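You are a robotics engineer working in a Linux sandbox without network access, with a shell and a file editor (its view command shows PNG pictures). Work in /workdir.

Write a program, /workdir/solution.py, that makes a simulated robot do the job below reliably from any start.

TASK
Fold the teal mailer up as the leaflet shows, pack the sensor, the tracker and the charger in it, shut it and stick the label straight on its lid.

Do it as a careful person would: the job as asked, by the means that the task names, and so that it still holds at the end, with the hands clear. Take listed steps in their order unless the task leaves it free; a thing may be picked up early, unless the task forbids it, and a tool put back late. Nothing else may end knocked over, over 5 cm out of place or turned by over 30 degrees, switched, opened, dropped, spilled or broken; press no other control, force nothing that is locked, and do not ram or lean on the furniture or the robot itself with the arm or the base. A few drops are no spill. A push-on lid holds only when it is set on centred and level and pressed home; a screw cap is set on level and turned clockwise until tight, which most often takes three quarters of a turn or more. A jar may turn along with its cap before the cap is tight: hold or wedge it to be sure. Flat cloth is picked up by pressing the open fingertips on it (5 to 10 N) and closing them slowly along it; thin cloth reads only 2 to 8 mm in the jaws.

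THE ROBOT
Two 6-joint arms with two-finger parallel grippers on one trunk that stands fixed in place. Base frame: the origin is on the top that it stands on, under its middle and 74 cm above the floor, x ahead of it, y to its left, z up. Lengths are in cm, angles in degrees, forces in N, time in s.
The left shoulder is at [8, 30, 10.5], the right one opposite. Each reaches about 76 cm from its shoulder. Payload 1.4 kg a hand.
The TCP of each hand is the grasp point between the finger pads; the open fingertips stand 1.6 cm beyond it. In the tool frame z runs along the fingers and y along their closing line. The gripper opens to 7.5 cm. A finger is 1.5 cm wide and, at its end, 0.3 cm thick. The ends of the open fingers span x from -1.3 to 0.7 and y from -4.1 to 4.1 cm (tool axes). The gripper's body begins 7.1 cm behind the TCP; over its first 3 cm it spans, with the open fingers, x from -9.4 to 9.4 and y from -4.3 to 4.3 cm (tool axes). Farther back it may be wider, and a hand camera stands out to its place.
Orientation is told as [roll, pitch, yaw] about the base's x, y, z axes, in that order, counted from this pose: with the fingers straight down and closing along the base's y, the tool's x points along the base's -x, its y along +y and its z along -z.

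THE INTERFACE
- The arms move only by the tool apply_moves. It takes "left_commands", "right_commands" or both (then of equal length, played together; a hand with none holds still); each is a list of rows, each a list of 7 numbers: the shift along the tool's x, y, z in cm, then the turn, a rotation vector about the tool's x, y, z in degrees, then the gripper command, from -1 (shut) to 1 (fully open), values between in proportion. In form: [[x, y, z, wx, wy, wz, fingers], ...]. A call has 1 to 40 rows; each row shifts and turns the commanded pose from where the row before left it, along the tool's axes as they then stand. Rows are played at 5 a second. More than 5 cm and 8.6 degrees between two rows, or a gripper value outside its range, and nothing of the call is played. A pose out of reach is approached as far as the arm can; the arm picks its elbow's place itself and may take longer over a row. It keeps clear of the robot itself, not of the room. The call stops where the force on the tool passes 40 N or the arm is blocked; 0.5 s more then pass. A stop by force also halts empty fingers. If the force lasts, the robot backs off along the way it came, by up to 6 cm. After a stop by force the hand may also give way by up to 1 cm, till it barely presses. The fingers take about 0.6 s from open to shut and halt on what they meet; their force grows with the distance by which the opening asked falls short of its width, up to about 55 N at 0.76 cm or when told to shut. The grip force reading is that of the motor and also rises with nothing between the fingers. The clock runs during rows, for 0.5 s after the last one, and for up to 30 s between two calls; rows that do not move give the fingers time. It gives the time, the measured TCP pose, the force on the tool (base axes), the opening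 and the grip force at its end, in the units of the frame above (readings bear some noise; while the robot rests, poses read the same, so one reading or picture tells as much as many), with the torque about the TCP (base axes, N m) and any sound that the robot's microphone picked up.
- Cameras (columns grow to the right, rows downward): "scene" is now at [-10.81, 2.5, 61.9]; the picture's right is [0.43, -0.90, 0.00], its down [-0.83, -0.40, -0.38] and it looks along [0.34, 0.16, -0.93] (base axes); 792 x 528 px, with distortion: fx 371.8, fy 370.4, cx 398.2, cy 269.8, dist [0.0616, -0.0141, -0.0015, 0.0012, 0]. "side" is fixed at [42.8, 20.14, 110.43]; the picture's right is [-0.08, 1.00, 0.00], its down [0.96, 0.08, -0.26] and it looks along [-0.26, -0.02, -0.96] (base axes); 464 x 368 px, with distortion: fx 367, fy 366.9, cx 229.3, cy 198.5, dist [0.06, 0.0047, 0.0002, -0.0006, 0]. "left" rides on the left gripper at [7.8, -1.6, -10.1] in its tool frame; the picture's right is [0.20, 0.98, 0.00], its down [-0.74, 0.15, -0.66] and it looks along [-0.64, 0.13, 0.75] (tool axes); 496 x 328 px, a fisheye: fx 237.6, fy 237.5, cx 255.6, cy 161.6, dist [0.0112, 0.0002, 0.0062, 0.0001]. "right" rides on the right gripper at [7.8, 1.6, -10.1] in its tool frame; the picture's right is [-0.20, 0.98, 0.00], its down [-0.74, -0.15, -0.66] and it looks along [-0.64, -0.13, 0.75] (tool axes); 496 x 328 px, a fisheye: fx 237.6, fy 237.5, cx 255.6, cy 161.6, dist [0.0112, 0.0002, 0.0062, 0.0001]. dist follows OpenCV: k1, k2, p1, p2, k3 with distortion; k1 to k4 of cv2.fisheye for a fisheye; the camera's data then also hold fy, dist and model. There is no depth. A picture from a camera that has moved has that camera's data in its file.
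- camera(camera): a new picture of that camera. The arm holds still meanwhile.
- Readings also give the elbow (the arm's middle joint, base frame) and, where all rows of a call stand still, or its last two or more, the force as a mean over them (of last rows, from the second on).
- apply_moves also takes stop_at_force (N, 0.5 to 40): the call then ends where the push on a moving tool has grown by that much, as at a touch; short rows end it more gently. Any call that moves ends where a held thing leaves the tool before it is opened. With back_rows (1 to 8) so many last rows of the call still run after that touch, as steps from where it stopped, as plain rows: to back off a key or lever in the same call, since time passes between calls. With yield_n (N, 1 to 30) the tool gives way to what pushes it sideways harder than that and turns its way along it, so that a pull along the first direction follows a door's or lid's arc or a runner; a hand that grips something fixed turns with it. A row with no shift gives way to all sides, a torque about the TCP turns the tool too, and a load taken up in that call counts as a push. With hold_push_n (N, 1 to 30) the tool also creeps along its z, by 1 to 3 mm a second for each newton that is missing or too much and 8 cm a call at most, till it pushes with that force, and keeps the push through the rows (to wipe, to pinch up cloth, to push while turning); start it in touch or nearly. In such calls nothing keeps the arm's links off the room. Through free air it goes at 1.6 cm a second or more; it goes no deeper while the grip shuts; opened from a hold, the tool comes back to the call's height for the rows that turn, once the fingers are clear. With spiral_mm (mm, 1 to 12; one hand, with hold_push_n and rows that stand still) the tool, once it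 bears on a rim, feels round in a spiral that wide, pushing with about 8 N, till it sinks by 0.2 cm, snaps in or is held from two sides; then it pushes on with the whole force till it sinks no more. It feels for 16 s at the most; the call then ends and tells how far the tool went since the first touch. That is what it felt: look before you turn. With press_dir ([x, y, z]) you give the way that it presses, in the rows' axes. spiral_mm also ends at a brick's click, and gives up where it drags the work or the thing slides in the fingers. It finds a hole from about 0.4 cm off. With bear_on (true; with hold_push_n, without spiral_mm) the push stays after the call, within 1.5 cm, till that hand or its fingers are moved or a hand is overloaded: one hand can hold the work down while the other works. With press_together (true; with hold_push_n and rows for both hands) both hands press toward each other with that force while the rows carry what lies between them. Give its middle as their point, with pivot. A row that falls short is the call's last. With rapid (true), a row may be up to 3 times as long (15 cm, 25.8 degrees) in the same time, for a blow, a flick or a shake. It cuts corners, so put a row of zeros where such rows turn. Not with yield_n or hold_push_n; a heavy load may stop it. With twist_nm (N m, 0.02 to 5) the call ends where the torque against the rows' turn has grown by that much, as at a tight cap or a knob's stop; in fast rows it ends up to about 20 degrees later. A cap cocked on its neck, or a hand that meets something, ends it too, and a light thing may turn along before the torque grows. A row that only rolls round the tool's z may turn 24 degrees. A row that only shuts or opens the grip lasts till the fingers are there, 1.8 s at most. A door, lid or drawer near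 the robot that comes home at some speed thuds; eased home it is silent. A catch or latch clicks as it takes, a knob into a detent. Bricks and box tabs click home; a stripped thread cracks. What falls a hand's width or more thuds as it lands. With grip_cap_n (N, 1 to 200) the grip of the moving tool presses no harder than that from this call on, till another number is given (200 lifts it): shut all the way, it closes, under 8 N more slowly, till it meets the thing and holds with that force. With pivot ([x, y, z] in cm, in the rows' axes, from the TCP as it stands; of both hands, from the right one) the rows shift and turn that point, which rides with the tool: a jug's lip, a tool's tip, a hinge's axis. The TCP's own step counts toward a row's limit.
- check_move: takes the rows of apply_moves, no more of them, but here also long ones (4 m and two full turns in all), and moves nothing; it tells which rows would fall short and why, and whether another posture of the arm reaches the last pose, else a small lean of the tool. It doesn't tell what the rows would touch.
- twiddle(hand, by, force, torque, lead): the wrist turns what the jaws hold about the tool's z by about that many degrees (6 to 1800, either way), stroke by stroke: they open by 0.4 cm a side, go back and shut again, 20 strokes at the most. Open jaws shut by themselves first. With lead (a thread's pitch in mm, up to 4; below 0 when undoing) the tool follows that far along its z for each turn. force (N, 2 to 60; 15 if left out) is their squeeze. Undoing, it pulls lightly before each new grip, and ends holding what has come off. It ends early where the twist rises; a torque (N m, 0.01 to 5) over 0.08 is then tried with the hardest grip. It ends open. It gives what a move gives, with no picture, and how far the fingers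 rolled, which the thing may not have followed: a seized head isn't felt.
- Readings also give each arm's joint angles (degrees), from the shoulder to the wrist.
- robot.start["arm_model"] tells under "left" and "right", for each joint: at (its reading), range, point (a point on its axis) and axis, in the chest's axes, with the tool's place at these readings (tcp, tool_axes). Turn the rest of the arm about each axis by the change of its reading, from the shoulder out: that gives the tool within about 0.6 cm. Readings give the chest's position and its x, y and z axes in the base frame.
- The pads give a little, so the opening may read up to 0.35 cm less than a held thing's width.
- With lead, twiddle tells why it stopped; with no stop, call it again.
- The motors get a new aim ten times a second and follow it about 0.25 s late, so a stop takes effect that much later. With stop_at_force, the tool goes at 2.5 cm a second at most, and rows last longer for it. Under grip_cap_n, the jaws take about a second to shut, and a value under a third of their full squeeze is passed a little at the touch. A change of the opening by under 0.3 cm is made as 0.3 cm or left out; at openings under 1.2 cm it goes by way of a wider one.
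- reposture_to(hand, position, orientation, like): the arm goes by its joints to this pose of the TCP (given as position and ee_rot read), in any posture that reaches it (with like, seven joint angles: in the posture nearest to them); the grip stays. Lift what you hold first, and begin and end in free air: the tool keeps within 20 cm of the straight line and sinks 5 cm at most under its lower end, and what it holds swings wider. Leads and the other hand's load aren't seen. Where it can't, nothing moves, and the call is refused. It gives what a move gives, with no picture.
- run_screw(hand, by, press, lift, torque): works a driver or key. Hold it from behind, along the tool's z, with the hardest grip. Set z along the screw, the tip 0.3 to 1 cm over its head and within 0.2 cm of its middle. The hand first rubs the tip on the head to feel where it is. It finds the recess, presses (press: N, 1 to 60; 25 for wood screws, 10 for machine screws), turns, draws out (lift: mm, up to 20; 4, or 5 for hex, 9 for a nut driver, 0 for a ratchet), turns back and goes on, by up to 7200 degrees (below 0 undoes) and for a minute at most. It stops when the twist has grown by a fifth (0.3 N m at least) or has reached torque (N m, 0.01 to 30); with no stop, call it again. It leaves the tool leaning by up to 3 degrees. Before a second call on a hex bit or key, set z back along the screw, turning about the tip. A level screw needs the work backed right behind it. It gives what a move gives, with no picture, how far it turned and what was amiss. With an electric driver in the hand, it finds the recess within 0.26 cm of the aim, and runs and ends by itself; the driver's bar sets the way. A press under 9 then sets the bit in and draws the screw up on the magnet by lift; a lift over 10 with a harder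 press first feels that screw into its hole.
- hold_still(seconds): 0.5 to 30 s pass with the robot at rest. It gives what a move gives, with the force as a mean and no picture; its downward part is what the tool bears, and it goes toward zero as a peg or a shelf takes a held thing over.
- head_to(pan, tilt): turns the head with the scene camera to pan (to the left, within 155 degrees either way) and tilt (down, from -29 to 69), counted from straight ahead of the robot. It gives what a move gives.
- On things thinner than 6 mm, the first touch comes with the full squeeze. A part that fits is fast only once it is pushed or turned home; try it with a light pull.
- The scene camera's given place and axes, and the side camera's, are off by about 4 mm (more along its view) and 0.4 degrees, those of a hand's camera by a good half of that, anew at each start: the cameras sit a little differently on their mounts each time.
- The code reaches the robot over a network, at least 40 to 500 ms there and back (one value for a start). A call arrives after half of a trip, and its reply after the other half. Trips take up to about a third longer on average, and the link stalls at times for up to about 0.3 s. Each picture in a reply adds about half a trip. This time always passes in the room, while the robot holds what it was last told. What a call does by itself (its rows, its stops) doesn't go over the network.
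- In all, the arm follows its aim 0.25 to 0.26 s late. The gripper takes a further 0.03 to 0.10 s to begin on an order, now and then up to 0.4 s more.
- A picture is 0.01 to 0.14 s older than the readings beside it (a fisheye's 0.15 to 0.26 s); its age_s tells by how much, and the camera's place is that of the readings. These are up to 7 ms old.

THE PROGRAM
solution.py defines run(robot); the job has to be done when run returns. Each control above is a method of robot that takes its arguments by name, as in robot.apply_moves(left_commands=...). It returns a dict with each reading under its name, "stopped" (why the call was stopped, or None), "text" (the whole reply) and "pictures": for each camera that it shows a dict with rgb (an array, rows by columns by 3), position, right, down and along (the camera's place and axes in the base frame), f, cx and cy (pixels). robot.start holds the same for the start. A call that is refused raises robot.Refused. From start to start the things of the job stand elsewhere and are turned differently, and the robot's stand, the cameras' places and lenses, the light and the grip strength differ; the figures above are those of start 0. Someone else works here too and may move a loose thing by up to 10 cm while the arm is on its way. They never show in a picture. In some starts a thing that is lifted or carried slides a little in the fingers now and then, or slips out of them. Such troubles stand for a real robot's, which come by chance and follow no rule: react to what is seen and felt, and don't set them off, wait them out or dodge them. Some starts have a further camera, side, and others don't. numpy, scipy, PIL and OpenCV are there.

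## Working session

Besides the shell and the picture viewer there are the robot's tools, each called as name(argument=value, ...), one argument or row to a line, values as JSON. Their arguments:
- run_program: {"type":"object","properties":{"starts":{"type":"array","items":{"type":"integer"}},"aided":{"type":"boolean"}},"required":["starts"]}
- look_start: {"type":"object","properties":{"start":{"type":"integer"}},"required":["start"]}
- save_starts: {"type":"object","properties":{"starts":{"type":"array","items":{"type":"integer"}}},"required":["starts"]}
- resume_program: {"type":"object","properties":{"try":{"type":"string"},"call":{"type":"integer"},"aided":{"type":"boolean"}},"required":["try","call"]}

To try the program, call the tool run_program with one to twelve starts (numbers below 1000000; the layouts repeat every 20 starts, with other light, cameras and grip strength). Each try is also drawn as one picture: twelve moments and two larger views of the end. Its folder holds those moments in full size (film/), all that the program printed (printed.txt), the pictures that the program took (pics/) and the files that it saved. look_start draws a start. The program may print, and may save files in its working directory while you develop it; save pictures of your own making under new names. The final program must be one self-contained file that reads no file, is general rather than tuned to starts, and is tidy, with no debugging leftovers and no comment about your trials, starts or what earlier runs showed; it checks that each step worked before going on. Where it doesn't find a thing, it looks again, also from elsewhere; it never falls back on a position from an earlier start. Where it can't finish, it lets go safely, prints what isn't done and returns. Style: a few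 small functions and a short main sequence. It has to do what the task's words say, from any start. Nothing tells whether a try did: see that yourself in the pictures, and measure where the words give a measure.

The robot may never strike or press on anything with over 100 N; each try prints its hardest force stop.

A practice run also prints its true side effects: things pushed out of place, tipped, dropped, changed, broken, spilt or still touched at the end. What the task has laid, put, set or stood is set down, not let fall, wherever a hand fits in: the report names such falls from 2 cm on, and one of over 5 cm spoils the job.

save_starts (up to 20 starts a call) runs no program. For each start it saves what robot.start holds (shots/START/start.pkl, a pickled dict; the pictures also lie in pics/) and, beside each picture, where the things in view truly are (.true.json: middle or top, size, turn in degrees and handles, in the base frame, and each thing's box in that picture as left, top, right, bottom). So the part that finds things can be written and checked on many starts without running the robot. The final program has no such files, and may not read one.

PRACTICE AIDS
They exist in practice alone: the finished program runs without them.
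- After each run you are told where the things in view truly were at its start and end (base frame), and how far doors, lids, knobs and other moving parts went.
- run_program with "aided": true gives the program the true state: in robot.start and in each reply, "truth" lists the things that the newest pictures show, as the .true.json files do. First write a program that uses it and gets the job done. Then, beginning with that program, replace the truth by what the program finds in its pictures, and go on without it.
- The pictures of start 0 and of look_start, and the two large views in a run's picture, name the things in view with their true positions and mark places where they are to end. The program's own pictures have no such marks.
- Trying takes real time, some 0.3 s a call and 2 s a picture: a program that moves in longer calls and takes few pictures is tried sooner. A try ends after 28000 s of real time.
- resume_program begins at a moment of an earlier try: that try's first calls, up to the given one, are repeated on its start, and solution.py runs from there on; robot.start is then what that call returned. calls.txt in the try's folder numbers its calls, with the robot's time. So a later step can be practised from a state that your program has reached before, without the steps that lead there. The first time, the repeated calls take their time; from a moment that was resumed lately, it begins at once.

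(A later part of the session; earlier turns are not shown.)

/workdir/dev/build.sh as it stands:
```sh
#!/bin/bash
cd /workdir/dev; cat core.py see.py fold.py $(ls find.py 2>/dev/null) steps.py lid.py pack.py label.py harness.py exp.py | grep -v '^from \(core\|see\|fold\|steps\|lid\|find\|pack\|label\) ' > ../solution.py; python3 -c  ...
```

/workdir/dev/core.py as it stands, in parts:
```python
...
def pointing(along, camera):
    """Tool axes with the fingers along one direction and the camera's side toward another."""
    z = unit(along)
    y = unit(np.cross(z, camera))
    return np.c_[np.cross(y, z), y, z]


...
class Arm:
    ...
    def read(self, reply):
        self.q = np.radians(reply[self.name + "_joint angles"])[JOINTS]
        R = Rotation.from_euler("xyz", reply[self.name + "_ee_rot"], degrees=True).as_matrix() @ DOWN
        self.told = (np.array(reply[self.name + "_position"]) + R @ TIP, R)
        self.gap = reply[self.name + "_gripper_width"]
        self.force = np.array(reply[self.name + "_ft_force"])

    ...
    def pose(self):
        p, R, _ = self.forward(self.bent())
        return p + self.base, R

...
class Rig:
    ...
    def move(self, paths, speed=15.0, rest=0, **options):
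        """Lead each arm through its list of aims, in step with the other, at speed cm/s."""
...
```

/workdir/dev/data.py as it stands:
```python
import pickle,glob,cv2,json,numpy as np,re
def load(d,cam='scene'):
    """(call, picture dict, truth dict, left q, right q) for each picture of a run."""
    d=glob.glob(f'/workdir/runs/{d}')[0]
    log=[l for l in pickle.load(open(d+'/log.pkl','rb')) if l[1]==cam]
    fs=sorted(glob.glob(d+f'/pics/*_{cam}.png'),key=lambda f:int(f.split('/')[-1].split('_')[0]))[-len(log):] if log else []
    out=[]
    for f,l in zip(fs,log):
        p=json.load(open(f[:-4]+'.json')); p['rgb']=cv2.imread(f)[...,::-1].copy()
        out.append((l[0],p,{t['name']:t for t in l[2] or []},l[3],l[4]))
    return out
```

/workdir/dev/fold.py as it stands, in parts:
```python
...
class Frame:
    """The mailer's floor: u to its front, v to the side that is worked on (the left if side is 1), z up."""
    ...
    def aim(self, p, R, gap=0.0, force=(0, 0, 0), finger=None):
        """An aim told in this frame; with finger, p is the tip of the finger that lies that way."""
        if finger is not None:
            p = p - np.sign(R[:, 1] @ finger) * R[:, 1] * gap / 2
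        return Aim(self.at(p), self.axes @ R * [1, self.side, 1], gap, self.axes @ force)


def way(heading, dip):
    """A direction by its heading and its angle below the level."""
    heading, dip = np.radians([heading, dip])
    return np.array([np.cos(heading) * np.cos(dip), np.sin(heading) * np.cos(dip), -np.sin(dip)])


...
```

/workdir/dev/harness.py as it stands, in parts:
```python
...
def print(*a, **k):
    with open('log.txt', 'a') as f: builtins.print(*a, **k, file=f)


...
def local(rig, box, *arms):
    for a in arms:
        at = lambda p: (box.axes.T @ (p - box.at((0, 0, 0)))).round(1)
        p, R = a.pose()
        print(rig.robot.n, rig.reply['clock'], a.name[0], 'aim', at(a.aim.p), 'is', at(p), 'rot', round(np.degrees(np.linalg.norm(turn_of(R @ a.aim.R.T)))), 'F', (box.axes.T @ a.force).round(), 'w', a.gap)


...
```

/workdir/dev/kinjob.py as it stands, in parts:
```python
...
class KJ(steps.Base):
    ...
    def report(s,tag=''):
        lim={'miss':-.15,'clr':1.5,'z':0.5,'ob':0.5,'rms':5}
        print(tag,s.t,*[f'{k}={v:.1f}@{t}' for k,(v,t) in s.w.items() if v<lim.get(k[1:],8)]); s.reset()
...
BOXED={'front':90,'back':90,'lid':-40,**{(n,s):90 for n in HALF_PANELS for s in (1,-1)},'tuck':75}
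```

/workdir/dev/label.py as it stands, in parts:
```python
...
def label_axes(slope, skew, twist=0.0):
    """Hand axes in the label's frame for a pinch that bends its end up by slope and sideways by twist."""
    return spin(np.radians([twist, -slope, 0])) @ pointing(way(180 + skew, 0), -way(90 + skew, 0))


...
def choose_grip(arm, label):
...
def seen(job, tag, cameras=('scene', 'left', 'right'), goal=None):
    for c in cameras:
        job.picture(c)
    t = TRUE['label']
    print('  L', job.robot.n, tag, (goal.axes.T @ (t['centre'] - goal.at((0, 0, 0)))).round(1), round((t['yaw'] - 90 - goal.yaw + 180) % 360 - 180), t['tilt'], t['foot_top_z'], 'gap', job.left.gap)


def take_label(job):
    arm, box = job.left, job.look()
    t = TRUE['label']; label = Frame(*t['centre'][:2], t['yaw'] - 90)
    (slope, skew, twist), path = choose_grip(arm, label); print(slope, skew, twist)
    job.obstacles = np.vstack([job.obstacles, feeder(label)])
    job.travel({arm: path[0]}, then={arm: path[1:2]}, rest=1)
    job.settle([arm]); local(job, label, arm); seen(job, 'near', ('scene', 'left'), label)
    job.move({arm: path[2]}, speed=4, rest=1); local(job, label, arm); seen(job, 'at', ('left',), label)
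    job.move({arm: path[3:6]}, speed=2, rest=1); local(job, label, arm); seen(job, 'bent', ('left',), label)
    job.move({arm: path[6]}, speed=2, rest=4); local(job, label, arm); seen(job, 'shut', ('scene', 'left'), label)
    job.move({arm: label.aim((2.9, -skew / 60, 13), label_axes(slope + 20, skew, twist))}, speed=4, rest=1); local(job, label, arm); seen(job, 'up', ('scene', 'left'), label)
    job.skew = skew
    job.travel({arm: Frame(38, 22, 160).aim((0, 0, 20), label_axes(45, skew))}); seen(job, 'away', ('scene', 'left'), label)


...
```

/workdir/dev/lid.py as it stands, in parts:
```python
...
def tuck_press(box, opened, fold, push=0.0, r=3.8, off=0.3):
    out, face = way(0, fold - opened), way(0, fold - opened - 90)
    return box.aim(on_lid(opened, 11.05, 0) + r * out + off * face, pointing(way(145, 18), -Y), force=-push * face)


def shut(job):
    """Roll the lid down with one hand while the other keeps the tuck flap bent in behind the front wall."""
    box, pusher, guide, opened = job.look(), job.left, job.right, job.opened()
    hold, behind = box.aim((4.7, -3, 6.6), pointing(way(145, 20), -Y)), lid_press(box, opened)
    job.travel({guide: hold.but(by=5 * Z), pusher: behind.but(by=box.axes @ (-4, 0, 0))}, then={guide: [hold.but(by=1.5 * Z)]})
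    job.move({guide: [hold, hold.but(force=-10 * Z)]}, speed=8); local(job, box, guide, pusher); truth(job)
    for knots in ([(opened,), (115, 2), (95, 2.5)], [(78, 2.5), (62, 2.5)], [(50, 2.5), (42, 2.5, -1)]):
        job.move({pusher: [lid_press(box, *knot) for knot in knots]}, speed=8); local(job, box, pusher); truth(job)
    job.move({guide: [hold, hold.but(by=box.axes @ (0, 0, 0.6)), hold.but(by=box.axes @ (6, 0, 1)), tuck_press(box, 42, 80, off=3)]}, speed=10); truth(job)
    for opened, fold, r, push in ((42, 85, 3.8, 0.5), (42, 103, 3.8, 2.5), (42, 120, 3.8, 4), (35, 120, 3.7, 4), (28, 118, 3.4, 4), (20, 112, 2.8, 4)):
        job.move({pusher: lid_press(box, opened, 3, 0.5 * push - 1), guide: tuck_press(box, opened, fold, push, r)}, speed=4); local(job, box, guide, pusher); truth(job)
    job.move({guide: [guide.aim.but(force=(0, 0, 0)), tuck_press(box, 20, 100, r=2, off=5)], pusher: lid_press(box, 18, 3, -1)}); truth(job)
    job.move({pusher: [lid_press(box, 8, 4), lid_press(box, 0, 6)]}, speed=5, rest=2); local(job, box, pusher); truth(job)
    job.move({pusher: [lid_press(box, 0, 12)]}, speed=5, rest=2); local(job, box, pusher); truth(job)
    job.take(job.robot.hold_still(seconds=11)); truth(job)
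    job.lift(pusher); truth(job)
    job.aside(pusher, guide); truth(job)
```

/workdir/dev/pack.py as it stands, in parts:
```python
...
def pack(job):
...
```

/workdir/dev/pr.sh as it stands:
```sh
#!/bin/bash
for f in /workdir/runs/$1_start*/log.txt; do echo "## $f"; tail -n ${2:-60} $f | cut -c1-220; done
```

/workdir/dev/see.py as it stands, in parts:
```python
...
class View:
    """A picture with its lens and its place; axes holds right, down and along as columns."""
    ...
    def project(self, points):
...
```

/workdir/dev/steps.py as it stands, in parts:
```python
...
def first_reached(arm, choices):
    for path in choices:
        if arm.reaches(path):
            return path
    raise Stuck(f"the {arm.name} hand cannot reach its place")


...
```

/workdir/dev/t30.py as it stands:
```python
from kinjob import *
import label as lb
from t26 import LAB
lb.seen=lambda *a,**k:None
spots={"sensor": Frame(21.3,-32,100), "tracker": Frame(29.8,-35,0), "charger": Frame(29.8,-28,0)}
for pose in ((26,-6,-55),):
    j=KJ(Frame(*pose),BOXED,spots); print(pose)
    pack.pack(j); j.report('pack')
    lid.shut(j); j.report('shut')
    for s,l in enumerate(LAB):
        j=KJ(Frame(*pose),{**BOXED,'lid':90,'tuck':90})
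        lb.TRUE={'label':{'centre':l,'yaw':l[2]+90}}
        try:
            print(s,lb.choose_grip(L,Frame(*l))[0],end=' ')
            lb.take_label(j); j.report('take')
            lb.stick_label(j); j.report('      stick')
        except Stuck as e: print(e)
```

```bash
cd /workdir/dev; python3 - <<'E'
import re
s=open('label.py').read()
s=s.replace("""    job.move({arm: label.aim((2.9, -skew / 60, 13), label_axes(slope + 20, skew, twist))}, speed=4, rest=1); local(job, label, arm); seen(job, 'up', ('scene', 'left'), label)
""","""    up, = first_reached(arm, ([label.aim((u, -skew / 60, 14), label_axes(steep, skew + by, twist))]
                              for u in (3, 5, 7) for by in (0, -15, -30) for steep in (slope + 10, 50, 60, 40)))
    job.move({arm: up}, speed=4, rest=1); local(job, label, arm); seen(job, 'up', ('scene', 'left'), label)
""")
s=s.replace("Frame(38, 22, 160).aim((0, 0, 20), label_axes(45, skew))","Frame(38, 22, 150 - skew).aim((0, 0, 20), label_axes(45, skew))")
open('label.py','w').write(s)
s=open('t30.py').read()
s=s.replace("        j=KJ(Frame(*pose),{**BOXED,'lid':90,'tuck':90})","        sk=lb.choose_grip(L,Frame(*l))[0][1]; j=KJ(Frame(pose[0],pose[1],pose[2]-max(sk,0)),{**BOXED,'lid':90,'tuck':90})")
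s=s.replace("for pose in ((26,-6,-55),):","for pose in ((26,-6,-85),):\n    j=KJ(Frame(*pose),BOXED,spots); print(pose)\n    pack.pack(j); j.report('pack')\n    lid.shut(j); j.report('shut')\nfor pose in ((26,-6,-55),):")
open('t30.py','w').write(s)
E
python3 t30.py 2>&1 | cut -c1-200 | paste - - | sed 's/  */ /g'
```

```text
(26, -6, -85)	pack 323 rob=-0.2@185
shut 102 rmiss=-0.5@29 rclr=1.2@49 rJ3=1.5@28 lob=-1.6@39	(26, -6, -55)
pack 361 rJ4=2.7@224 rob=-0.2@209	shut 93 lob=-1.6@33
0 (20, -30, 0) take 77	 stick 145
1 (30, -30, 0) take 91 lJ4=4.1@23	 stick 145
2 (30, -15, 0) take 81 lJ4=3.7@40	 stick 144 arms=4.6@58
3 (40, 0, 0) take 85 lclr=0.4@23 lJ4=3.9@42	 stick 145 arms=3.9@59
4 (25, -15, 0) take 92 lJ4=3.1@24	 stick 144 arms=4.6@58
5 (30, -45, 0) take 90 lJ4=3.5@47	 stick 159
6 (70, -15, 0) take 109 lJ4=3.1@56	 stick 144 arms=4.6@58
7 (50, -45, 0) take 101 lJ4=6.3@28	 stick 159
8 (30, -15, 0) take 91 lJ4=3.7@45	 stick 144 arms=4.6@58
9 (35, -45, 0) take 84 lJ4=7.5@43	 stick 159
10 (30, -15, 0) take 88 lclr=0.5@26 lJ4=5.5@22	 stick 144 arms=4.6@58
11 (50, -45, 0) take 97 lJ4=3.0@26	 stick 159
12 (25, -15, 0) take 81 lJ4=2.6@41	 stick 144 arms=4.6@58
13 (20, -30, 0) take 87 lJ4=3.0@22	 stick 145
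14 (65, 30, 0) take 83 lclr=0.7@37 lJ4=2.8@28 lJ6=3.0@83	 stick 133 lJ6=4.5@1 lob=-0.4@23 arms=3.3@55
15 (15, 0, 0) take 83	 stick 145 arms=3.9@59
16 (40, 30, 0) take 89 lclr=0.7@39 lJ4=3.5@21 lJ6=3.0@89	 stick 133 lJ6=4.5@1 lob=-0.4@23 arms=3.3@55
17 (20, -30, 0) take 83 lclr=0.7@24 lJ4=3.0@20	 stick 145
18 (25, -30, 0) take 79 lJ4=7.7@17	 stick 145
19 (20, -15, 0) take 84 lJ4=3.0@20	 stick 144 arms=4.6@58
```

```bash
cd /workdir/dev; python3 - <<'E'
s=open('lid.py').read()
s=s.replace("pointing(way(145, 18), -Y)","pointing(way(90 - box.yaw, 18), -Y)").replace("pointing(way(145, 20), -Y)","pointing(way(90 - box.yaw, 20), -Y)")
open('lid.py','w').write(s)
s=open('exp.py').read()
s+="STEPS = [survey, take_label]; LAST = 2\n"
open('exp.py','w').write(s)
E
python3 t30.py 2>&1 | head -3; ./build.sh
```

```text
(26, -6, -85)
pack 323 rob=-0.2@185
shut 101 rclr=0.9@49 lob=-1.6@39
```

run_program(
  starts=[6,7,14,16,3],
  aided=true,
)

```text
start 6: the program ran to its end; ended at 70 s after 39 calls; force stops 0; side effects: kit label is still touched; picture: runs/040_start6/film.png
truly, at the start (base frame, cm): teal mailer middle [23.1, 20.3, 0.2], turned 111.0 degrees; sensor middle [22.5, -16.7, 0.9], turned 109.0 degrees; teal mailer inside top [22.7, 20.2, 0.3], turned 111.0 degrees; tracker middle [13.1, -9.2, 0.9], turned 58.0 degrees; charger middle [4.2, -13.1, 0.9], turned 77.0 degrees; label middle [13.8, 54.4, 7.5], turned 126.0 degrees; teal mailer front wall middle [31.2, 23.6, 0.2], turned to 0.0 degrees (shut 90.0, open 0.0); teal mailer right front ear middle [26.7, 34.7, 0.2], turned to -0.0 degrees (shut 90.0, open 0.0); teal mailer left front ear middle [35.5, 12.4, 0.2], turned to -0.0 degrees (shut 90.0, open 0.0); teal mailer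 right outer wall middle [18.3, 32.4, 0.2], turned to -0.0 degrees (shut 90.0, open 0.0); teal mailer right wall top middle [17.0, 35.7, 0.2], turned to 0.0 degrees (shut 90.0, open 0.0); teal mailer left outer wall middle [27.8, 8.2, 0.2], turned to -0.0 degrees (shut 90.0, open 0.0); teal mailer right inner wall middle [15.8, 38.9, 0.2], turned to 0.0 degrees (shut 90.0, open 0.0); teal mailer left wall top middle [29.1, 5.0, 0.2], turned to 0.0 degrees (shut 90.0, open 0.0); teal mailer back wall middle [14.9, 17.1, 0.2], turned to -0.0 degrees (shut 90.0, open 0.0); teal mailer left inner wall middle [30.3, 1.8, 0.2], turned to 0.0 degrees (shut 90.0, open 0.0)
truly, at the end (base frame, cm): teal mailer middle [23.1, 20.3, 0.2], turned 111.0 degrees; sensor middle [22.5, -16.7, 0.9], turned 109.0 degrees; teal mailer inside top [22.7, 20.2, 0.3], turned 111.0 degrees; tracker middle [13.1, -9.2, 0.9], turned 58.0 degrees; charger middle [4.2, -13.1, 0.9], turned 77.0 degrees; label middle [39.3, 21.0, 16.4], turned -105.0 degrees; teal mailer front wall middle [31.2, 23.6, 0.2], turned to 0.0 degrees (shut 90.0, open 0.0); teal mailer left front ear middle [35.5, 12.4, 0.2], turned to -0.0 degrees (shut 90.0, open 0.0); teal mailer right front ear middle [26.7, 34.7, 0.2], turned to -0.0 degrees (shut 90.0, open 0.0); teal mailer left outer wall middle [27.8, 8.2, 0.2], turned to -0.0 degrees (shut 90.0, open 0.0); teal mailer left wall top middle [29.1, 5.0, 0.2], turned to 0.0 degrees (shut 90.0, open 0.0); teal mailer right outer wall middle [18.3, 32.4, 0.2], turned to -0.0 degrees (shut 90.0, open 0.0); teal mailer left inner wall middle [30.3, 1.8, 0.2], turned to 0.0 degrees (shut 90.0, open 0.0); teal mailer back wall middle [14.9, 17.1, 0.2], turned to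 -0.0 degrees (shut 90.0, open 0.0); teal mailer left back ear middle [19.4, 6.0, 0.2], turned to 0.0 degrees (shut 90.0, open 0.0); teal mailer right wall top middle [17.0, 35.7, 0.2], turned to 0.0 degrees (shut 90.0, open 0.0)
truly, parts that move: teal mailer front wall turns from 90 (shut) to 0 (open) degrees: 0 at the start, 0 to 0 on the way, 0 at the end; teal mailer right front ear turns from 90 (shut) to 0 (open) degrees: -0 at the start, -0 to -0 on the way, -0 at the end; teal mailer left front ear turns from 90 (shut) to 0 (open) degrees: -0 at the start, -0 to -0 on the way, -0 at the end; teal mailer right outer wall turns from 90 (shut) to 0 (open) degrees: -0 at the start, -0 to -0 on the way, -0 at the end; teal mailer right wall top turns from 90 (shut) to 0 (open) degrees: 0 at the start, 0 to 0 on the way, 0 at the end; teal mailer left outer wall turns from 90 (shut) to 0 (open) degrees: -0 at the start, -0 to -0 on the way, -0 at the end; teal mailer right inner wall turns from 90 (shut) to 0 (open) degrees: 0 at the start, 0 to 0 on the way, 0 at the end; teal mailer left wall top turns from 90 (shut) to 0 (open) degrees: 0 at the start, 0 to 0 on the way, 0 at the end

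start 7: the program ran to its end; ended at 68 s after 39 calls; force stops 0; side effects: kit label is still touched; picture: runs/040_start7/film.png
truly, at the start (base frame, cm): teal mailer middle [17.1, 16.6, 0.2], turned 87.0 degrees; sensor middle [26.5, -7.6, 0.9], turned 92.0 degrees; teal mailer inside top [16.7, 16.6, 0.3], turned 87.0 degrees; tracker middle [15.0, -15.1, 0.9], turned 79.0 degrees; charger middle [0.7, -12.3, 0.9], turned 131.0 degrees; label middle [10.2, 59.8, 7.5], turned 126.0 degrees; teal mailer right front ear middle [26.5, 28.0, 0.2], turned to -0.0 degrees (shut 90.0, open 0.0); teal mailer front wall middle [25.9, 16.0, 0.2], turned to 0.0 degrees (shut 90.0, open 0.0); teal mailer right outer wall middle [17.9, 29.5, 0.2], turned to -0.0 degrees (shut 90.0, open 0.0); teal mailer right wall top middle [18.1, 33.0, 0.2], turned to 0.0 degrees (shut 90.0, open 0.0); teal mailer right inner wall middle [18.3, 36.4, 0.2], turned to 0.0 degrees (shut 90.0, open 0.0); teal mailer left front ear middle [25.1, 4.1, 0.2], turned to -0.0 degrees (shut 90.0, open 0.0); teal mailer right back ear middle [9.2, 29.0, 0.2], turned to 0.0 degrees (shut 90.0, open 0.0); teal mailer back wall middle [8.3, 17.1, 0.2], turned to -0.0 degrees (shut 90.0, open 0.0); teal mailer left outer wall middle [16.4, 3.6, 0.2], turned to -0.0 degrees (shut 90.0, open 0.0); teal mailer left inner wall middle [16.0, -3.3, 0.2], turned to 0.0 degrees (shut 90.0, open 0.0)
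truly, at the end (base frame, cm): teal mailer middle [17.1, 16.6, 0.2], turned 87.0 degrees; sensor middle [26.5, -7.6, 0.9], turned 92.0 degrees; teal mailer inside top [16.7, 16.6, 0.3], turned 87.0 degrees; tracker middle [15.0, -15.1, 0.9], turned 79.0 degrees; charger middle [0.7, -12.3, 0.9], turned 131.0 degrees; label middle [38.2, 22.0, 18.1], turned -77.0 degrees; teal mailer right front ear middle [26.5, 28.0, 0.2], turned to -0.0 degrees (shut 90.0, open 0.0); teal mailer front wall middle [25.9, 16.0, 0.2], turned to 0.0 degrees (shut 90.0, open 0.0); teal mailer right outer wall middle [17.9, 29.5, 0.2], turned to -0.0 degrees (shut 90.0, open 0.0); teal mailer right wall top middle [18.1, 33.0, 0.2], turned to 0.0 degrees (shut 90.0, open 0.0); teal mailer left front ear middle [25.1, 4.1, 0.2], turned to -0.0 degrees (shut 90.0, open 0.0); teal mailer right inner wall middle [18.3, 36.4, 0.2], turned to 0.0 degrees (shut 90.0, open 0.0); teal mailer left outer wall middle [16.4, 3.6, 0.2], turned to -0.0 degrees (shut 90.0, open 0.0); teal mailer right back ear middle [9.2, 29.0, 0.2], turned to 0.0 degrees (shut 90.0, open 0.0); teal mailer back wall middle [8.3, 17.1, 0.2], turned to -0.0 degrees (shut 90.0, open 0.0); teal mailer left wall top middle [16.2, 0.1, 0.2], turned to 0.0 degrees (shut 90.0, open 0.0)
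truly, parts that move: teal mailer right front ear turns from 90 (shut) to 0 (open) degrees: -0 at the start, -0 to -0 on the way, -0 at the end; teal mailer front wall turns from 90 (shut) to 0 (open) degrees: 0 at the start, 0 to 0 on the way, 0 at the end; teal mailer right outer wall turns from 90 (shut) to 0 (open) degrees: -0 at the start, -0 to -0 on the way, -0 at the end; teal mailer right wall top turns from 90 (shut) to 0 (open) degrees: 0 at the start, 0 to 0 on the way, 0 at the end; teal mailer right inner wall turns from 90 (shut) to 0 (open) degrees: 0 at the start, 0 to 0 on the way, 0 at the end; teal mailer left front ear turns from 90 (shut) to 0 (open) degrees: -0 at the start, -0 to -0 on the way, -0 at the end; teal mailer right back ear turns from 90 (shut) to 0 (open) degrees: 0 at the start, 0 to 0 on the way, 0 at the end; teal mailer back wall turns from 90 (shut) to 0 (open) degrees: -0 at the start, -0 to -0 on the way, -0 at the end

start 14: the program ran to its end; ended at 40 s after 31 calls; force stops 0; side effects: kit label is still touched; picture: runs/040_start14/film.png
truly, at the start (base frame, cm): teal mailer middle [23.5, 13.0, 0.2], turned 101.0 degrees; sensor middle [26.9, -18.1, 0.9], turned 127.0 degrees; teal mailer inside top [23.1, 12.9, 0.3], turned 101.0 degrees; tracker middle [17.2, -13.2, 0.9], turned 103.0 degrees; charger middle [7.6, -14.6, 0.9], turned 119.0 degrees; label middle [3.7, 45.2, 7.5], turned 58.0 degrees; teal mailer right front ear middle [29.7, 26.4, 0.2], turned to -0.0 degrees (shut 90.0, open 0.0); teal mailer front wall middle [32.1, 14.7, 0.2], turned to 0.0 degrees (shut 90.0, open 0.0); teal mailer right outer wall middle [21.0, 25.8, 0.2], turned to -0.0 degrees (shut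 90.0, open 0.0); teal mailer right wall top middle [20.3, 29.2, 0.2], turned to 0.0 degrees (shut 90.0, open 0.0); teal mailer right inner wall middle [19.7, 32.6, 0.2], turned to 0.0 degrees (shut 90.0, open 0.0); teal mailer left inner wall middle [27.2, -6.5, 0.2], turned to 0.0 degrees (shut 90.0, open 0.0); teal mailer left front ear middle [34.2, 2.9, 0.2], turned to -0.0 degrees (shut 90.0, open 0.0); teal mailer right back ear middle [12.7, 23.1, 0.2], turned to 0.0 degrees (shut 90.0, open 0.0); teal mailer left wall top middle [26.6, -3.2, 0.2], turned to 0.0 degrees (shut 90.0, open 0.0); teal mailer back wall middle [14.8, 11.3, 0.2], turned to -0.0 degrees (shut 90.0, open 0.0)
truly, at the end (base frame, cm): teal mailer middle [23.5, 13.0, 0.2], turned 101.0 degrees; sensor middle [26.9, -18.1, 0.9], turned 127.0 degrees; teal mailer inside top [23.1, 12.9, 0.3], turned 101.0 degrees; tracker middle [17.2, -13.2, 0.9], turned 103.0 degrees; charger middle [7.6, -14.6, 0.9], turned 119.0 degrees; label middle [3.2, 45.2, 8.8], turned 66.0 degrees; label feeder middle [0.3, 47.3, 3.8], turned 58.0 degrees; teal mailer right inner wall middle [19.7, 32.6, 0.2], turned to 0.0 degrees (shut 90.0, open 0.0); teal mailer right wall top middle [20.3, 29.2, 0.2], turned to 0.0 degrees (shut 90.0, open 0.0); teal mailer right back ear middle [12.7, 23.1, 0.2], turned to 0.0 degrees (shut 90.0, open 0.0); teal mailer right outer wall middle [21.0, 25.8, 0.2], turned to -0.0 degrees (shut 90.0, open 0.0); teal mailer right lid wing middle [4.2, 20.5, 0.2], turned to 0.0 degrees (shut 90.0, open 0.0); teal mailer right front ear middle [29.7, 26.4, 0.2], turned to -0.0 degrees (shut 90.0, open 0.0); teal mailer left inner wall middle [27.2, -6.5, 0.2], turned to 0.0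 degrees (shut 90.0, open 0.0); teal mailer left wall top middle [26.6, -3.2, 0.2], turned to 0.0 degrees (shut 90.0, open 0.0); teal mailer back wall middle [14.8, 11.3, 0.2], turned to -0.0 degrees (shut 90.0, open 0.0)
truly, parts that move: teal mailer right front ear turns from 90 (shut) to 0 (open) degrees: -0 at the start, -0 to -0 on the way, -0 at the end; teal mailer front wall turns from 90 (shut) to 0 (open) degrees: 0 at the start, 0 to 0 on the way, 0 at the end; teal mailer right outer wall turns from 90 (shut) to 0 (open) degrees: -0 at the start, -0 to -0 on the way, -0 at the end; teal mailer right wall top turns from 90 (shut) to 0 (open) degrees: 0 at the start, 0 to 0 on the way, 0 at the end; teal mailer right inner wall turns from 90 (shut) to 0 (open) degrees: 0 at the start, 0 to 0 on the way, 0 at the end; teal mailer left inner wall turns from 90 (shut) to 0 (open) degrees: 0 at the start, 0 to 0 on the way, 0 at the end; teal mailer left front ear turns from 90 (shut) to 0 (open) degrees: -0 at the start, -0 to -0 on the way, -0 at the end; teal mailer right back ear turns from 90 (shut) to 0 (open) degrees: 0 at the start, 0 to 0 on the way, 0 at the end

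start 16: the program ran to its end; ended at 65 s after 38 calls; force stops 0; side effects: kit label is still touched; picture: runs/040_start16/film.png
truly, at the start (base frame, cm): teal mailer middle [24.6, 16.6, 0.2], turned 85.0 degrees; sensor middle [26.8, -14.4, 0.9], turned 126.0 degrees; teal mailer inside top [24.2, 16.7, 0.3], turned 85.0 degrees; tracker middle [16.7, -15.7, 0.9], turned 87.0 degrees; charger middle [7.0, -9.6, 0.9], turned 128.0 degrees; label middle [-0.7, 49.0, 7.5], turned 57.0 degrees; teal mailer right front ear middle [34.4, 27.8, 0.2], turned to -0.0 degrees (shut 90.0, open 0.0); teal mailer right outer wall middle [25.8, 29.6, 0.2], turned to -0.0 degrees (shut 90.0, open 0.0); teal mailer right wall top middle [26.2, 33.0, 0.2], turned to 0.0 degrees (shut 90.0, open 0.0); teal mailer front wall middle [33.3, 15.8, 0.2], turned to -0.0 degrees (shut 90.0, open 0.0); teal mailer right inner wall middle [26.5, 36.5, 0.2], turned to 0.0 degrees (shut 90.0, open 0.0); teal mailer right back ear middle [17.1, 29.4, 0.2], turned to 0.0 degrees (shut 90.0, open 0.0); teal mailer left front ear middle [32.1, 3.9, 0.2], turned to -0.0 degrees (shut 90.0, open 0.0); teal mailer back wall middle [15.8, 17.5, 0.2], turned to -0.0 degrees (shut 90.0, open 0.0); teal mailer left outer wall middle [23.4, 3.7, 0.2], turned to -0.0 degrees (shut 90.0, open 0.0); teal mailer left inner wall middle [22.7, -3.2, 0.2], turned to 0.0 degrees (shut 90.0, open 0.0)
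truly, at the end (base frame, cm): teal mailer middle [24.6, 16.6, 0.2], turned 85.0 degrees; sensor middle [26.8, -14.4, 0.9], turned 126.0 degrees; teal mailer inside top [24.2, 16.7, 0.3], turned 85.0 degrees; tracker middle [16.7, -15.7, 0.9], turned 87.0 degrees; charger middle [7.0, -9.6, 0.9], turned 128.0 degrees; label middle [37.6, 19.2, 17.4], turned -150.0 degrees; teal mailer right front ear middle [34.4, 27.8, 0.2], turned to -0.0 degrees (shut 90.0, open 0.0); teal mailer front wall middle [33.3, 15.8, 0.2], turned to -0.0 degrees (shut 90.0, open 0.0); teal mailer right outer wall middle [25.8, 29.6, 0.2], turned to -0.0 degrees (shut 90.0, open 0.0); teal mailer right wall top middle [26.2, 33.0, 0.2], turned to 0.0 degrees (shut 90.0, open 0.0); teal mailer right inner wall middle [26.5, 36.5, 0.2], turned to 0.0 degrees (shut 90.0, open 0.0); teal mailer left front ear middle [32.1, 3.9, 0.2], turned to -0.0 degrees (shut 90.0, open 0.0); teal mailer right back ear middle [17.1, 29.4, 0.2], turned to 0.0 degrees (shut 90.0, open 0.0); teal mailer back wall middle [15.8, 17.5, 0.2], turned to -0.0 degrees (shut 90.0, open 0.0); teal mailer left outer wall middle [23.4, 3.7, 0.2], turned to -0.0 degrees (shut 90.0, open 0.0); teal mailer left wall top middle [23.1, 0.2, 0.2], turned to 0.0 degrees (shut 90.0, open 0.0)
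truly, parts that move: teal mailer right front ear turns from 90 (shut) to 0 (open) degrees: -0 at the start, -0 to -0 on the way, -0 at the end; teal mailer right outer wall turns from 90 (shut) to 0 (open) degrees: -0 at the start, -0 to -0 on the way, -0 at the end; teal mailer right wall top turns from 90 (shut) to 0 (open) degrees: 0 at the start, 0 to 0 on the way, 0 at the end; teal mailer front wall turns from 90 (shut) to 0 (open) degrees: -0 at the start, -0 to -0 on the way, -0 at the end; teal mailer right inner wall turns from 90 (shut) to 0 (open) degrees: 0 at the start, 0 to 0 on the way, 0 at the end; teal mailer right back ear turns from 90 (shut) to 0 (open) degrees: 0 at the start, 0 to 0 on the way, 0 at the end; teal mailer left front ear turns from 90 (shut) to 0 (open) degrees: -0 at the start, -0 to -0 on the way, -0 at the end; teal mailer back wall turns from 90 (shut) to 0 (open) degrees: -0 at the start, -0 to -0 on the way, -0 at the end

start 3: the program ran to its end; ended at 53 s after 37 calls; force stops 0; side effects: kit label is still touched; picture: runs/040_start3/film.png
truly, at the start (base frame, cm): teal mailer middle [23.0, 18.9, 0.2], turned 84.0 degrees; sensor middle [24.0, -12.9, 0.9], turned 67.0 degrees; teal mailer inside top [22.6, 19.0, 0.3], turned 84.0 degrees; tracker middle [11.5, -12.6, 0.9], turned 77.0 degrees; charger middle [2.4, -13.5, 0.9], turned 102.0 degrees; label middle [4.3, 49.1, 7.5], turned 64.0 degrees; teal mailer right front ear middle [32.9, 30.0, 0.2], turned to -0.0 degrees (shut 90.0, open 0.0); teal mailer front wall middle [31.7, 18.0, 0.2], turned to 0.0 degrees (shut 90.0, open 0.0); teal mailer right outer wall middle [24.4, 31.8, 0.2], turned to -0.0 degrees (shut 90.0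, open 0.0); teal mailer right wall top middle [24.7, 35.3, 0.2], turned to 0.0 degrees (shut 90.0, open 0.0); teal mailer right inner wall middle [25.1, 38.7, 0.2], turned to 0.0 degrees (shut 90.0, open 0.0); teal mailer right back ear middle [15.6, 31.7, 0.2], turned to 0.0 degrees (shut 90.0, open 0.0); teal mailer left front ear middle [30.4, 6.1, 0.2], turned to -0.0 degrees (shut 90.0, open 0.0); teal mailer back wall middle [14.3, 19.8, 0.2], turned to -0.0 degrees (shut 90.0, open 0.0); teal mailer left outer wall middle [21.7, 6.0, 0.2], turned to -0.0 degrees (shut 90.0, open 0.0); teal mailer left wall top middle [21.3, 2.5, 0.2], turned to 0.0 degrees (shut 90.0, open 0.0)
truly, at the end (base frame, cm): teal mailer middle [23.0, 18.9, 0.2], turned 84.0 degrees; sensor middle [24.0, -12.9, 0.9], turned 67.0 degrees; teal mailer inside top [22.6, 19.0, 0.3], turned 84.0 degrees; tracker middle [11.5, -12.6, 0.9], turned 77.0 degrees; charger middle [2.4, -13.5, 0.9], turned 102.0 degrees; label middle [38.9, 21.3, 18.0], turned -121.0 degrees; teal mailer front wall middle [31.7, 18.0, 0.2], turned to 0.0 degrees (shut 90.0, open 0.0); teal mailer right front ear middle [32.9, 30.0, 0.2], turned to -0.0 degrees (shut 90.0, open 0.0); teal mailer right outer wall middle [24.4, 31.8, 0.2], turned to -0.0 degrees (shut 90.0, open 0.0); teal mailer right wall top middle [24.7, 35.3, 0.2], turned to 0.0 degrees (shut 90.0, open 0.0); teal mailer left front ear middle [30.4, 6.1, 0.2], turned to -0.0 degrees (shut 90.0, open 0.0); teal mailer right inner wall middle [25.1, 38.7, 0.2], turned to 0.0 degrees (shut 90.0, open 0.0); teal mailer left outer wall middle [21.7, 6.0, 0.2], turned to -0.0 degrees (shut 90.0, open 0.0); teal mailer back wall middle [14.3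, 19.8, 0.2], turned to -0.0 degrees (shut 90.0, open 0.0); teal mailer right back ear middle [15.6, 31.7, 0.2], turned to 0.0 degrees (shut 90.0, open 0.0); teal mailer left wall top middle [21.3, 2.5, 0.2], turned to 0.0 degrees (shut 90.0, open 0.0)
truly, parts that move: teal mailer right front ear turns from 90 (shut) to 0 (open) degrees: -0 at the start, -0 to -0 on the way, -0 at the end; teal mailer front wall turns from 90 (shut) to 0 (open) degrees: 0 at the start, 0 to 0 on the way, 0 at the end; teal mailer right outer wall turns from 90 (shut) to 0 (open) degrees: -0 at the start, -0 to -0 on the way, -0 at the end; teal mailer right wall top turns from 90 (shut) to 0 (open) degrees: 0 at the start, 0 to 0 on the way, 0 at the end; teal mailer right inner wall turns from 90 (shut) to 0 (open) degrees: 0 at the start, 0 to 0 on the way, 0 at the end; teal mailer right back ear turns from 90 (shut) to 0 (open) degrees: 0 at the start, 0 to 0 on the way, 0 at the end; teal mailer left front ear turns from 90 (shut) to 0 (open) degrees: -0 at the start, -0 to -0 on the way, -0 at the end; teal mailer back wall turns from 90 (shut) to 0 (open) degrees: -0 at the start, -0 to -0 on the way, -0 at the end
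```

```bash
cd /workdir/dev; ./pr.sh 040 18 | grep -v '^  T\|^=='
```

```text
## /workdir/runs/040_start14/log.txt
33.80000000000008 [23.52 12.82 10.96  0.23  0.21 -0.58 -0.09  0.13  0.02] [ 0.03  0.08  0.03 -0.27  1.49 -1.62] [-0.42 -0.02 -0.01  1.8  -2.04  1.28]
55 30 10
22 33.9 l aim [ 2.9 -0.8  7.2] is [ 2.7 -0.6  7.3] rot 1 F [-1.  1. -2.] w 3.76
  L 24 near [0.  0.  7.5] 0 0 [7.4, 7.6] gap 3.76
25 35.4 l aim [ 1.9 -0.8  7.4] is [ 1.8 -0.8  7.5] rot 0 F [ 2. -0. -2.] w 3.76
  L 26 at [0.  0.  7.7] 0 0 [7.5, 7.8] gap 3.76
27 37.4 l aim [ 1.9 -0.6  8.8] is [ 1.6 -0.5  8.8] rot 1 F [ 1.  0. -4.] w 0.96
  L 28 bent [-0.5 -0.1  8.8] 0 0 [7.5, 10.0] gap 0.96
29 39.3 l aim [ 2.3 -0.5  8.5] is [ 1.9 -0.5  8.7] rot 1 F [-1.  1.  5.] w 0.03
  L 31 shut [-0.4 -0.3  8.8] 8 2 [7.5, 10.1] gap 0.03
STUCK the left hand cannot reach its place
## /workdir/runs/040_start16/log.txt
33.65000000000008 [24.51 16.61 -5.58  0.07 -0.17 -0.32  0.23 -0.04  0.31] [-0.44 -0.07  0.01 -1.8  -2.23  1.2 ] [-0.26 -0.17  0.01 -0.15 -0.58 -1.63]
50 30 0
22 41.1 l aim [ 2.9 -0.5  7.4] is [ 2.6 -0.7  7.5] rot 1 F [-2. -0.  1.] w 3.76
  L 24 near [0.  0.  7.5] 0 0 [7.4, 7.6] gap 3.76
25 43.8 l aim [ 1.9 -0.5  7.6] is [ 1.7 -0.5  7.8] rot 0 F [ 2. -0. -2.] w 3.76
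  L 26 at [0.  0.  7.6] 0 0 [7.5, 7.6] gap 3.76
27 46.5 l aim [ 2.  -0.5  8.8] is [ 2.  -0.5  8.7] rot 1 F [ 1.  1. -4.] w 0.93
  L 28 bent [-0.4  0.   8.6] 0 0 [7.5, 9.6] gap 0.93
29 49.1 l aim [ 2.4 -0.5  8.5] is [ 2.2 -0.4  8.5] rot 0 F [-3.  0.  3.] w 0.03
  L 31 shut [-0.5  0.   8.7] 0 1 [7.5, 9.8] gap 0.03
32 52.8 l aim [ 3.  -0.5 14. ] is [ 2.8 -0.4 14.2] rot 1 F [ 2. -1. -3.] w 0.03
  L 34 up [ 2.2  1.3 12.4] -17 64 [7.7, 17.0] gap 0.03
  L 37 away [48.3 -4.  17.4] 153 50 [14.1, 20.8] gap 0.03
## /workdir/runs/040_start3/log.txt
34.000000000000085 [23.05 18.63 -5.93  0.2  -0.2   0.52  0.08  0.29  0.14] [ 0.05  0.08 -0.06 -2.7   2.29  1.82] [ 0.06 -0.35 -0.01  1.75  1.95  4.44]
35 0 0
21 33.4 l aim [ 3.  -0.   8.1] is [ 2.8 -0.   8.1] rot 0 F [-1.  1.  1.] w 3.8
  L 23 near [0.  0.  7.5] 0 1 [7.5, 7.6] gap 3.8
24 35.1 l aim [2.  0.  8.3] is [ 1.9 -0.2  8.3] rot 0 F [5. 3. 0.] w 3.8
  L 25 at [0.  0.  7.5] 0 1 [7.5, 7.6] gap 3.8
26 36.8 l aim [ 2.3 -0.   8.6] is [2.3 0.  8.7] rot 1 F [-3. -1. -3.] w 0.99
  L 27 bent [-0.1 -0.   8.4] 0 13 [7.5, 9.3] gap 0.99
28 38.9 l aim [ 2.6 -0.   8.2] is [2.4 0.1 8.5] rot 0 F [-4.  1.  2.] w 0.0
  L 30 shut [-0.2  0.   8.4] 0 3 [7.5, 9.3] gap 0.0
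31 41.8 l aim [ 3. -0. 14.] is [ 3.   0.2 14.2] rot 1 F [ 0. -0. -3.] w 0.0
  L 33 up [ 2.1  0.2 11.6] -1 64 [7.8, 15.4] gap 0.0
  L 36 away [43.3 -9.8 18. ] 175 49 [14.8, 21.2] gap 0.04
## /workdir/runs/040_start6/log.txt
33.80000000000008 [23.09 20.28 21.26 -0.09  0.01 -0.17 -0.03 -0.2   0.17] [-0.12  0.1   0.05 -1.11  0.86 -1.26] [-0.06 -0.07  0.    1.23 -0.2  -0.3 ]
70 -15 0
22 42.4 l aim [3.  0.2 6.6] is [2.4 0.7 7.3] rot 1 F [1. 2. 9.] w 3.81
  L 24 near [0.  0.  7.5] 0 0 [7.4, 7.6] gap 3.81
25 44.8 l aim [2.  0.2 6.8] is [2.2 0.9 7.4] rot 2 F [7. 1. 8.] w 3.81
  L 26 at [0.  0.  7.5] 0 0 [7.4, 7.6] gap 3.81
27 47.7 l aim [1.6 0.3 8.8] is [2.7 0.8 8.7] rot 2 F [9. 1. 4.] w 0.96
  L 28 bent [-0.2  0.   8.3] 0 0 [7.5, 9.2] gap 0.96
29 50.2 l aim [2.  0.2 8.7] is [2.  0.6 9.6] rot 2 F [-3. -0.  4.] w 0.0
  L 31 shut [-0.9  0.   8.9] 0 0 [7.5, 10.2] gap 0.0
32 53.7 l aim [ 3.   0.2 14. ] is [ 3.2  0.3 13.5] rot 0 F [5. 2. 3.] w 0.0
  L 34 up [ 1.2  0.4 11.1] -2 53 [7.5, 14.7] gap 0.0
  L 38 away [  1.  -42.   16.5] 129 51 [13.1, 19.8] gap 0.04
## /workdir/runs/040_start7/log.txt
33.65000000000008 [17.17 16.82 -3.81 -0.05  0.3   0.28 -0.41  0.06  0.08] [-0.24  0.05 -0.06 -3.28 -2.31 -3.91] [ 0.11 -0.11 -0.06 -3.09  2.5  -2.42]
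55 -45 0
22 41.9 l aim [2.9 0.7 7.2] is [2.8 0.8 7.4] rot 0 F [-7.  0. -2.] w 3.74
  L 24 near [0.  0.  7.5] 0 0 [7.4, 7.6] gap 3.74
25 44.3 l aim [1.9 0.7 7.4] is [1.9 0.9 7.2] rot 1 F [ 7. -1. -1.] w 3.74
  L 26 at [0.  0.  7.5] 0 0 [7.5, 7.6] gap 3.74
27 46.9 l aim [1.9 0.8 8.8] is [1.8 0.8 8.6] rot 1 F [ 2. -0. -3.] w 1.05
  L 28 bent [-0.6  0.1  8.7] 0 0 [7.5, 10.0] gap 1.05
29 49.4 l aim [2.3 0.7 8.5] is [2.1 0.7 8.7] rot 1 F [-6.  0.  0.] w 0.03
  L 31 shut [-0.6  0.1  9. ] 0 13 [7.5, 10.5] gap 0.03
32 52.7 l aim [ 3.   0.7 14. ] is [ 2.9  0.8 13.9] rot 1 F [-0. -2. -3.] w 0.03
  L 34 up [ 1.4  0.  12.2] 0 57 [8.5, 15.9] gap 0.03
  L 38 away [  0.4 -47.   18.2] 157 51 [14.9, 21.4] gap 0.03
```

```bash
cd /workdir/dev; cat > v1.py <<'E'
import sys; from data import *; from see import *; from fold import *
def crop(p,T,size=130,zoom=3):
    v=View(p); c=v.project(np.array(T['teal mailer']['centre'])+[0,0,3]).astype(int)
    im=cv2.copyMakeBorder(p['rgb'],200,200,200,200,0)[200+c[1]-size//2-10:200+c[1]+size//2+10,200+c[0]-size//2-25:200+c[0]+size//2+25]
    return cv2.resize(im,None,fx=zoom,fy=zoom,interpolation=cv2.INTER_CUBIC)
if __name__=='__main__':
    D=load('034_start5')+load('036_start5')+load('037_start5')+load('039_start5')
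    print([d[0] for d in D])
    pick=[d for d in D if 'teal mailer' in d[2]]
    idx=np.linspace(6,len(pick)-22,6).astype(int)
    ims=[crop(pick[i][1],pick[i][2]) for i in idx]; print([pick[i][0] for i in idx])
    cv2.imwrite('/workdir/view/a.png',np.vstack([np.hstack(ims[:3]),np.hstack(ims[3:])])[...,::-1])
E
python3 v1.py
```

```text
[2, 17, 28, 42, 56, 59, 66, 72, 79, 92, 94, 101, 104, 131, 133, 140, 142, 155, 169, 171, 178, 180, 193, 207, 209, 216, 219, 267, 270, 323, 326, 328, 335, 337, 363, 365, 372, 131, 133, 140, 167, 194, 228, 231, 263, 266, 268, 275, 277, 302, 304, 311, 313, 338, 340, 347, 350, 351, 367, 368, 382, 383, 398, 401, 338, 360, 362, 369, 372, 373, 389, 390, 408, 409, 427, 430, 360, 362, 369, 372, 373, 389, 390, 405, 406, 420, 423, 461, 465, 472, 475, 479, 483, 486, 490, 493, 496, 499, 503, 507, 511, 516, 521, 524]
[66, 180, 372, 311, 362, 390]
```

View /workdir/view/a.png

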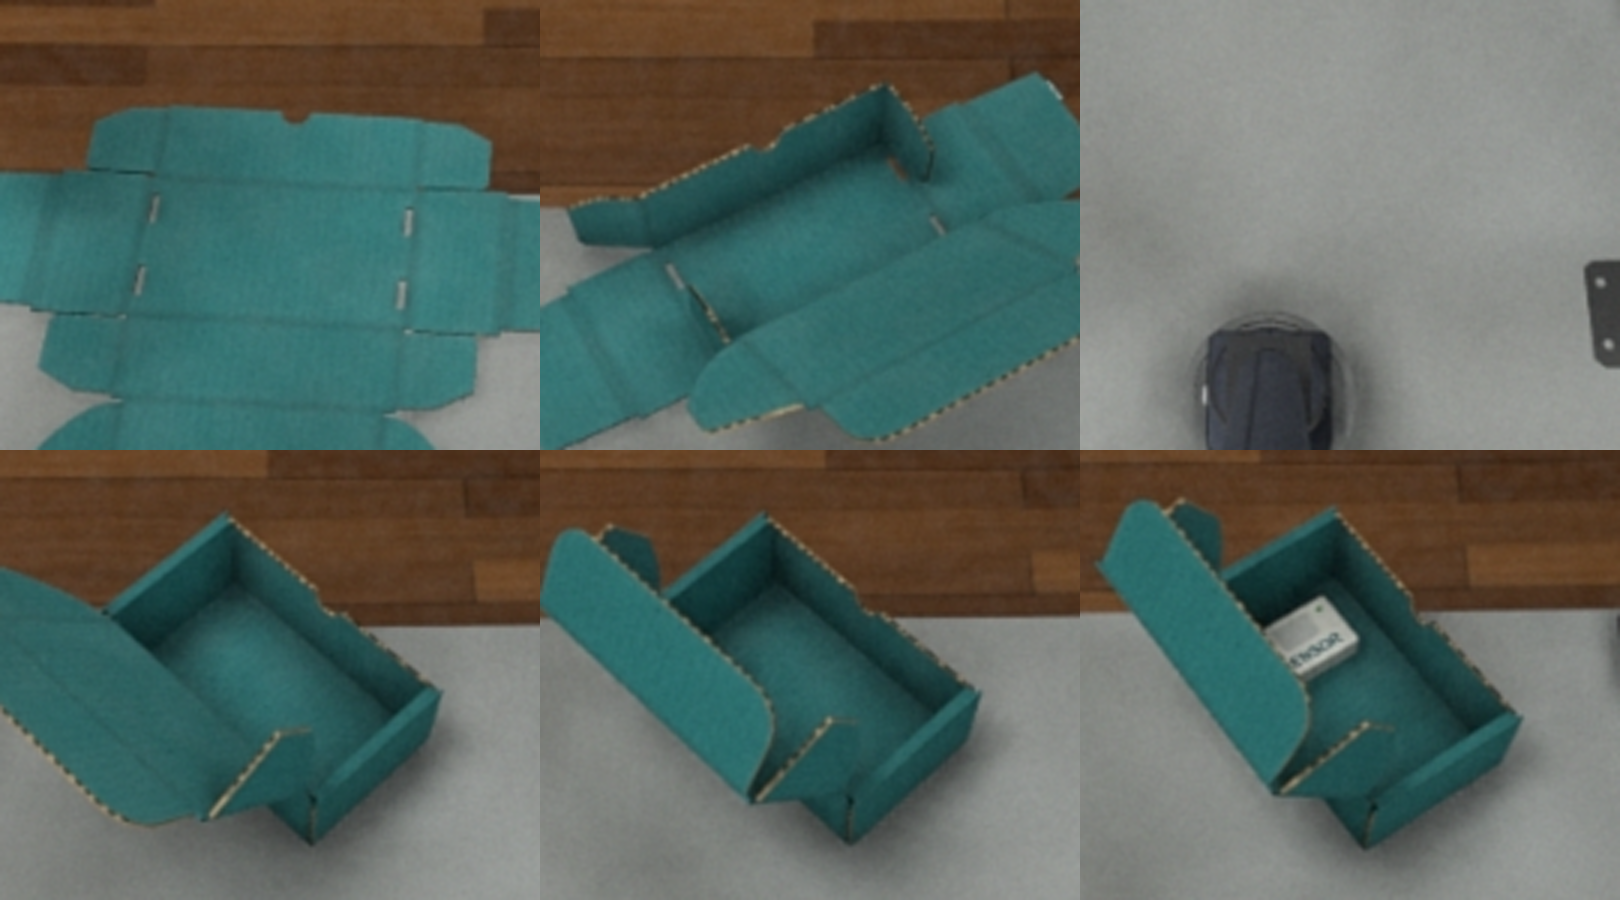

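```bash
cd /workdir/dev; cat > v2.py <<'E'
from data import *; from see import *
import glob
rows=[]
for d in ['034_start11','034_start12','034_start19','038_start*','040_start6','040_start14','040_start3']:
    try: c,p,T,_,_=load(d)[0]
    except Exception as e: print(d,e); continue
    v=View(p); im=cv2.copyMakeBorder(p['rgb'],200,200,200,200,0)
    def cut(at,w,h):
        c=v.project(np.array(at)).astype(int)+200; return im[c[1]-h:c[1]+h,c[0]-w:c[0]+w]
    rows.append(np.vstack([cut((15,-11,0),70,90),cut(np.array(T['label']['centre'])-[2,0,2],70,60)]))
top=cv2.resize(np.hstack(rows[:6]),None,fx=1.8,fy=1.8,interpolation=cv2.INTER_CUBIC)
H=[d[1]['rgb'] for d in load('034_start5','right')[4:7]]
bot=np.hstack(H); bot=cv2.resize(bot,(top.shape[1],int(bot.shape[0]*top.shape[1]/bot.shape[1])))
cv2.imwrite('/workdir/view/a.png',np.vstack([top,bot])[...,::-1])
E
python3 v2.py; ls ../runs | tail -32 | tr '\n' ' '
```

```text
021_start11 022_start11 023_start11 024_start11 025_start11 026_start11 027_start11 028_start11 029_start11 030_start11 031_start11 032_start11 033_start11 034_start1 034_start11 034_start12 034_start19 034_start5 035_start16 035_start4 036_start5 037_start5 038_start11 038_start14 038_start19 038_start5 039_start5 040_start14 040_start16 040_start3 040_start6 040_start7 
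```

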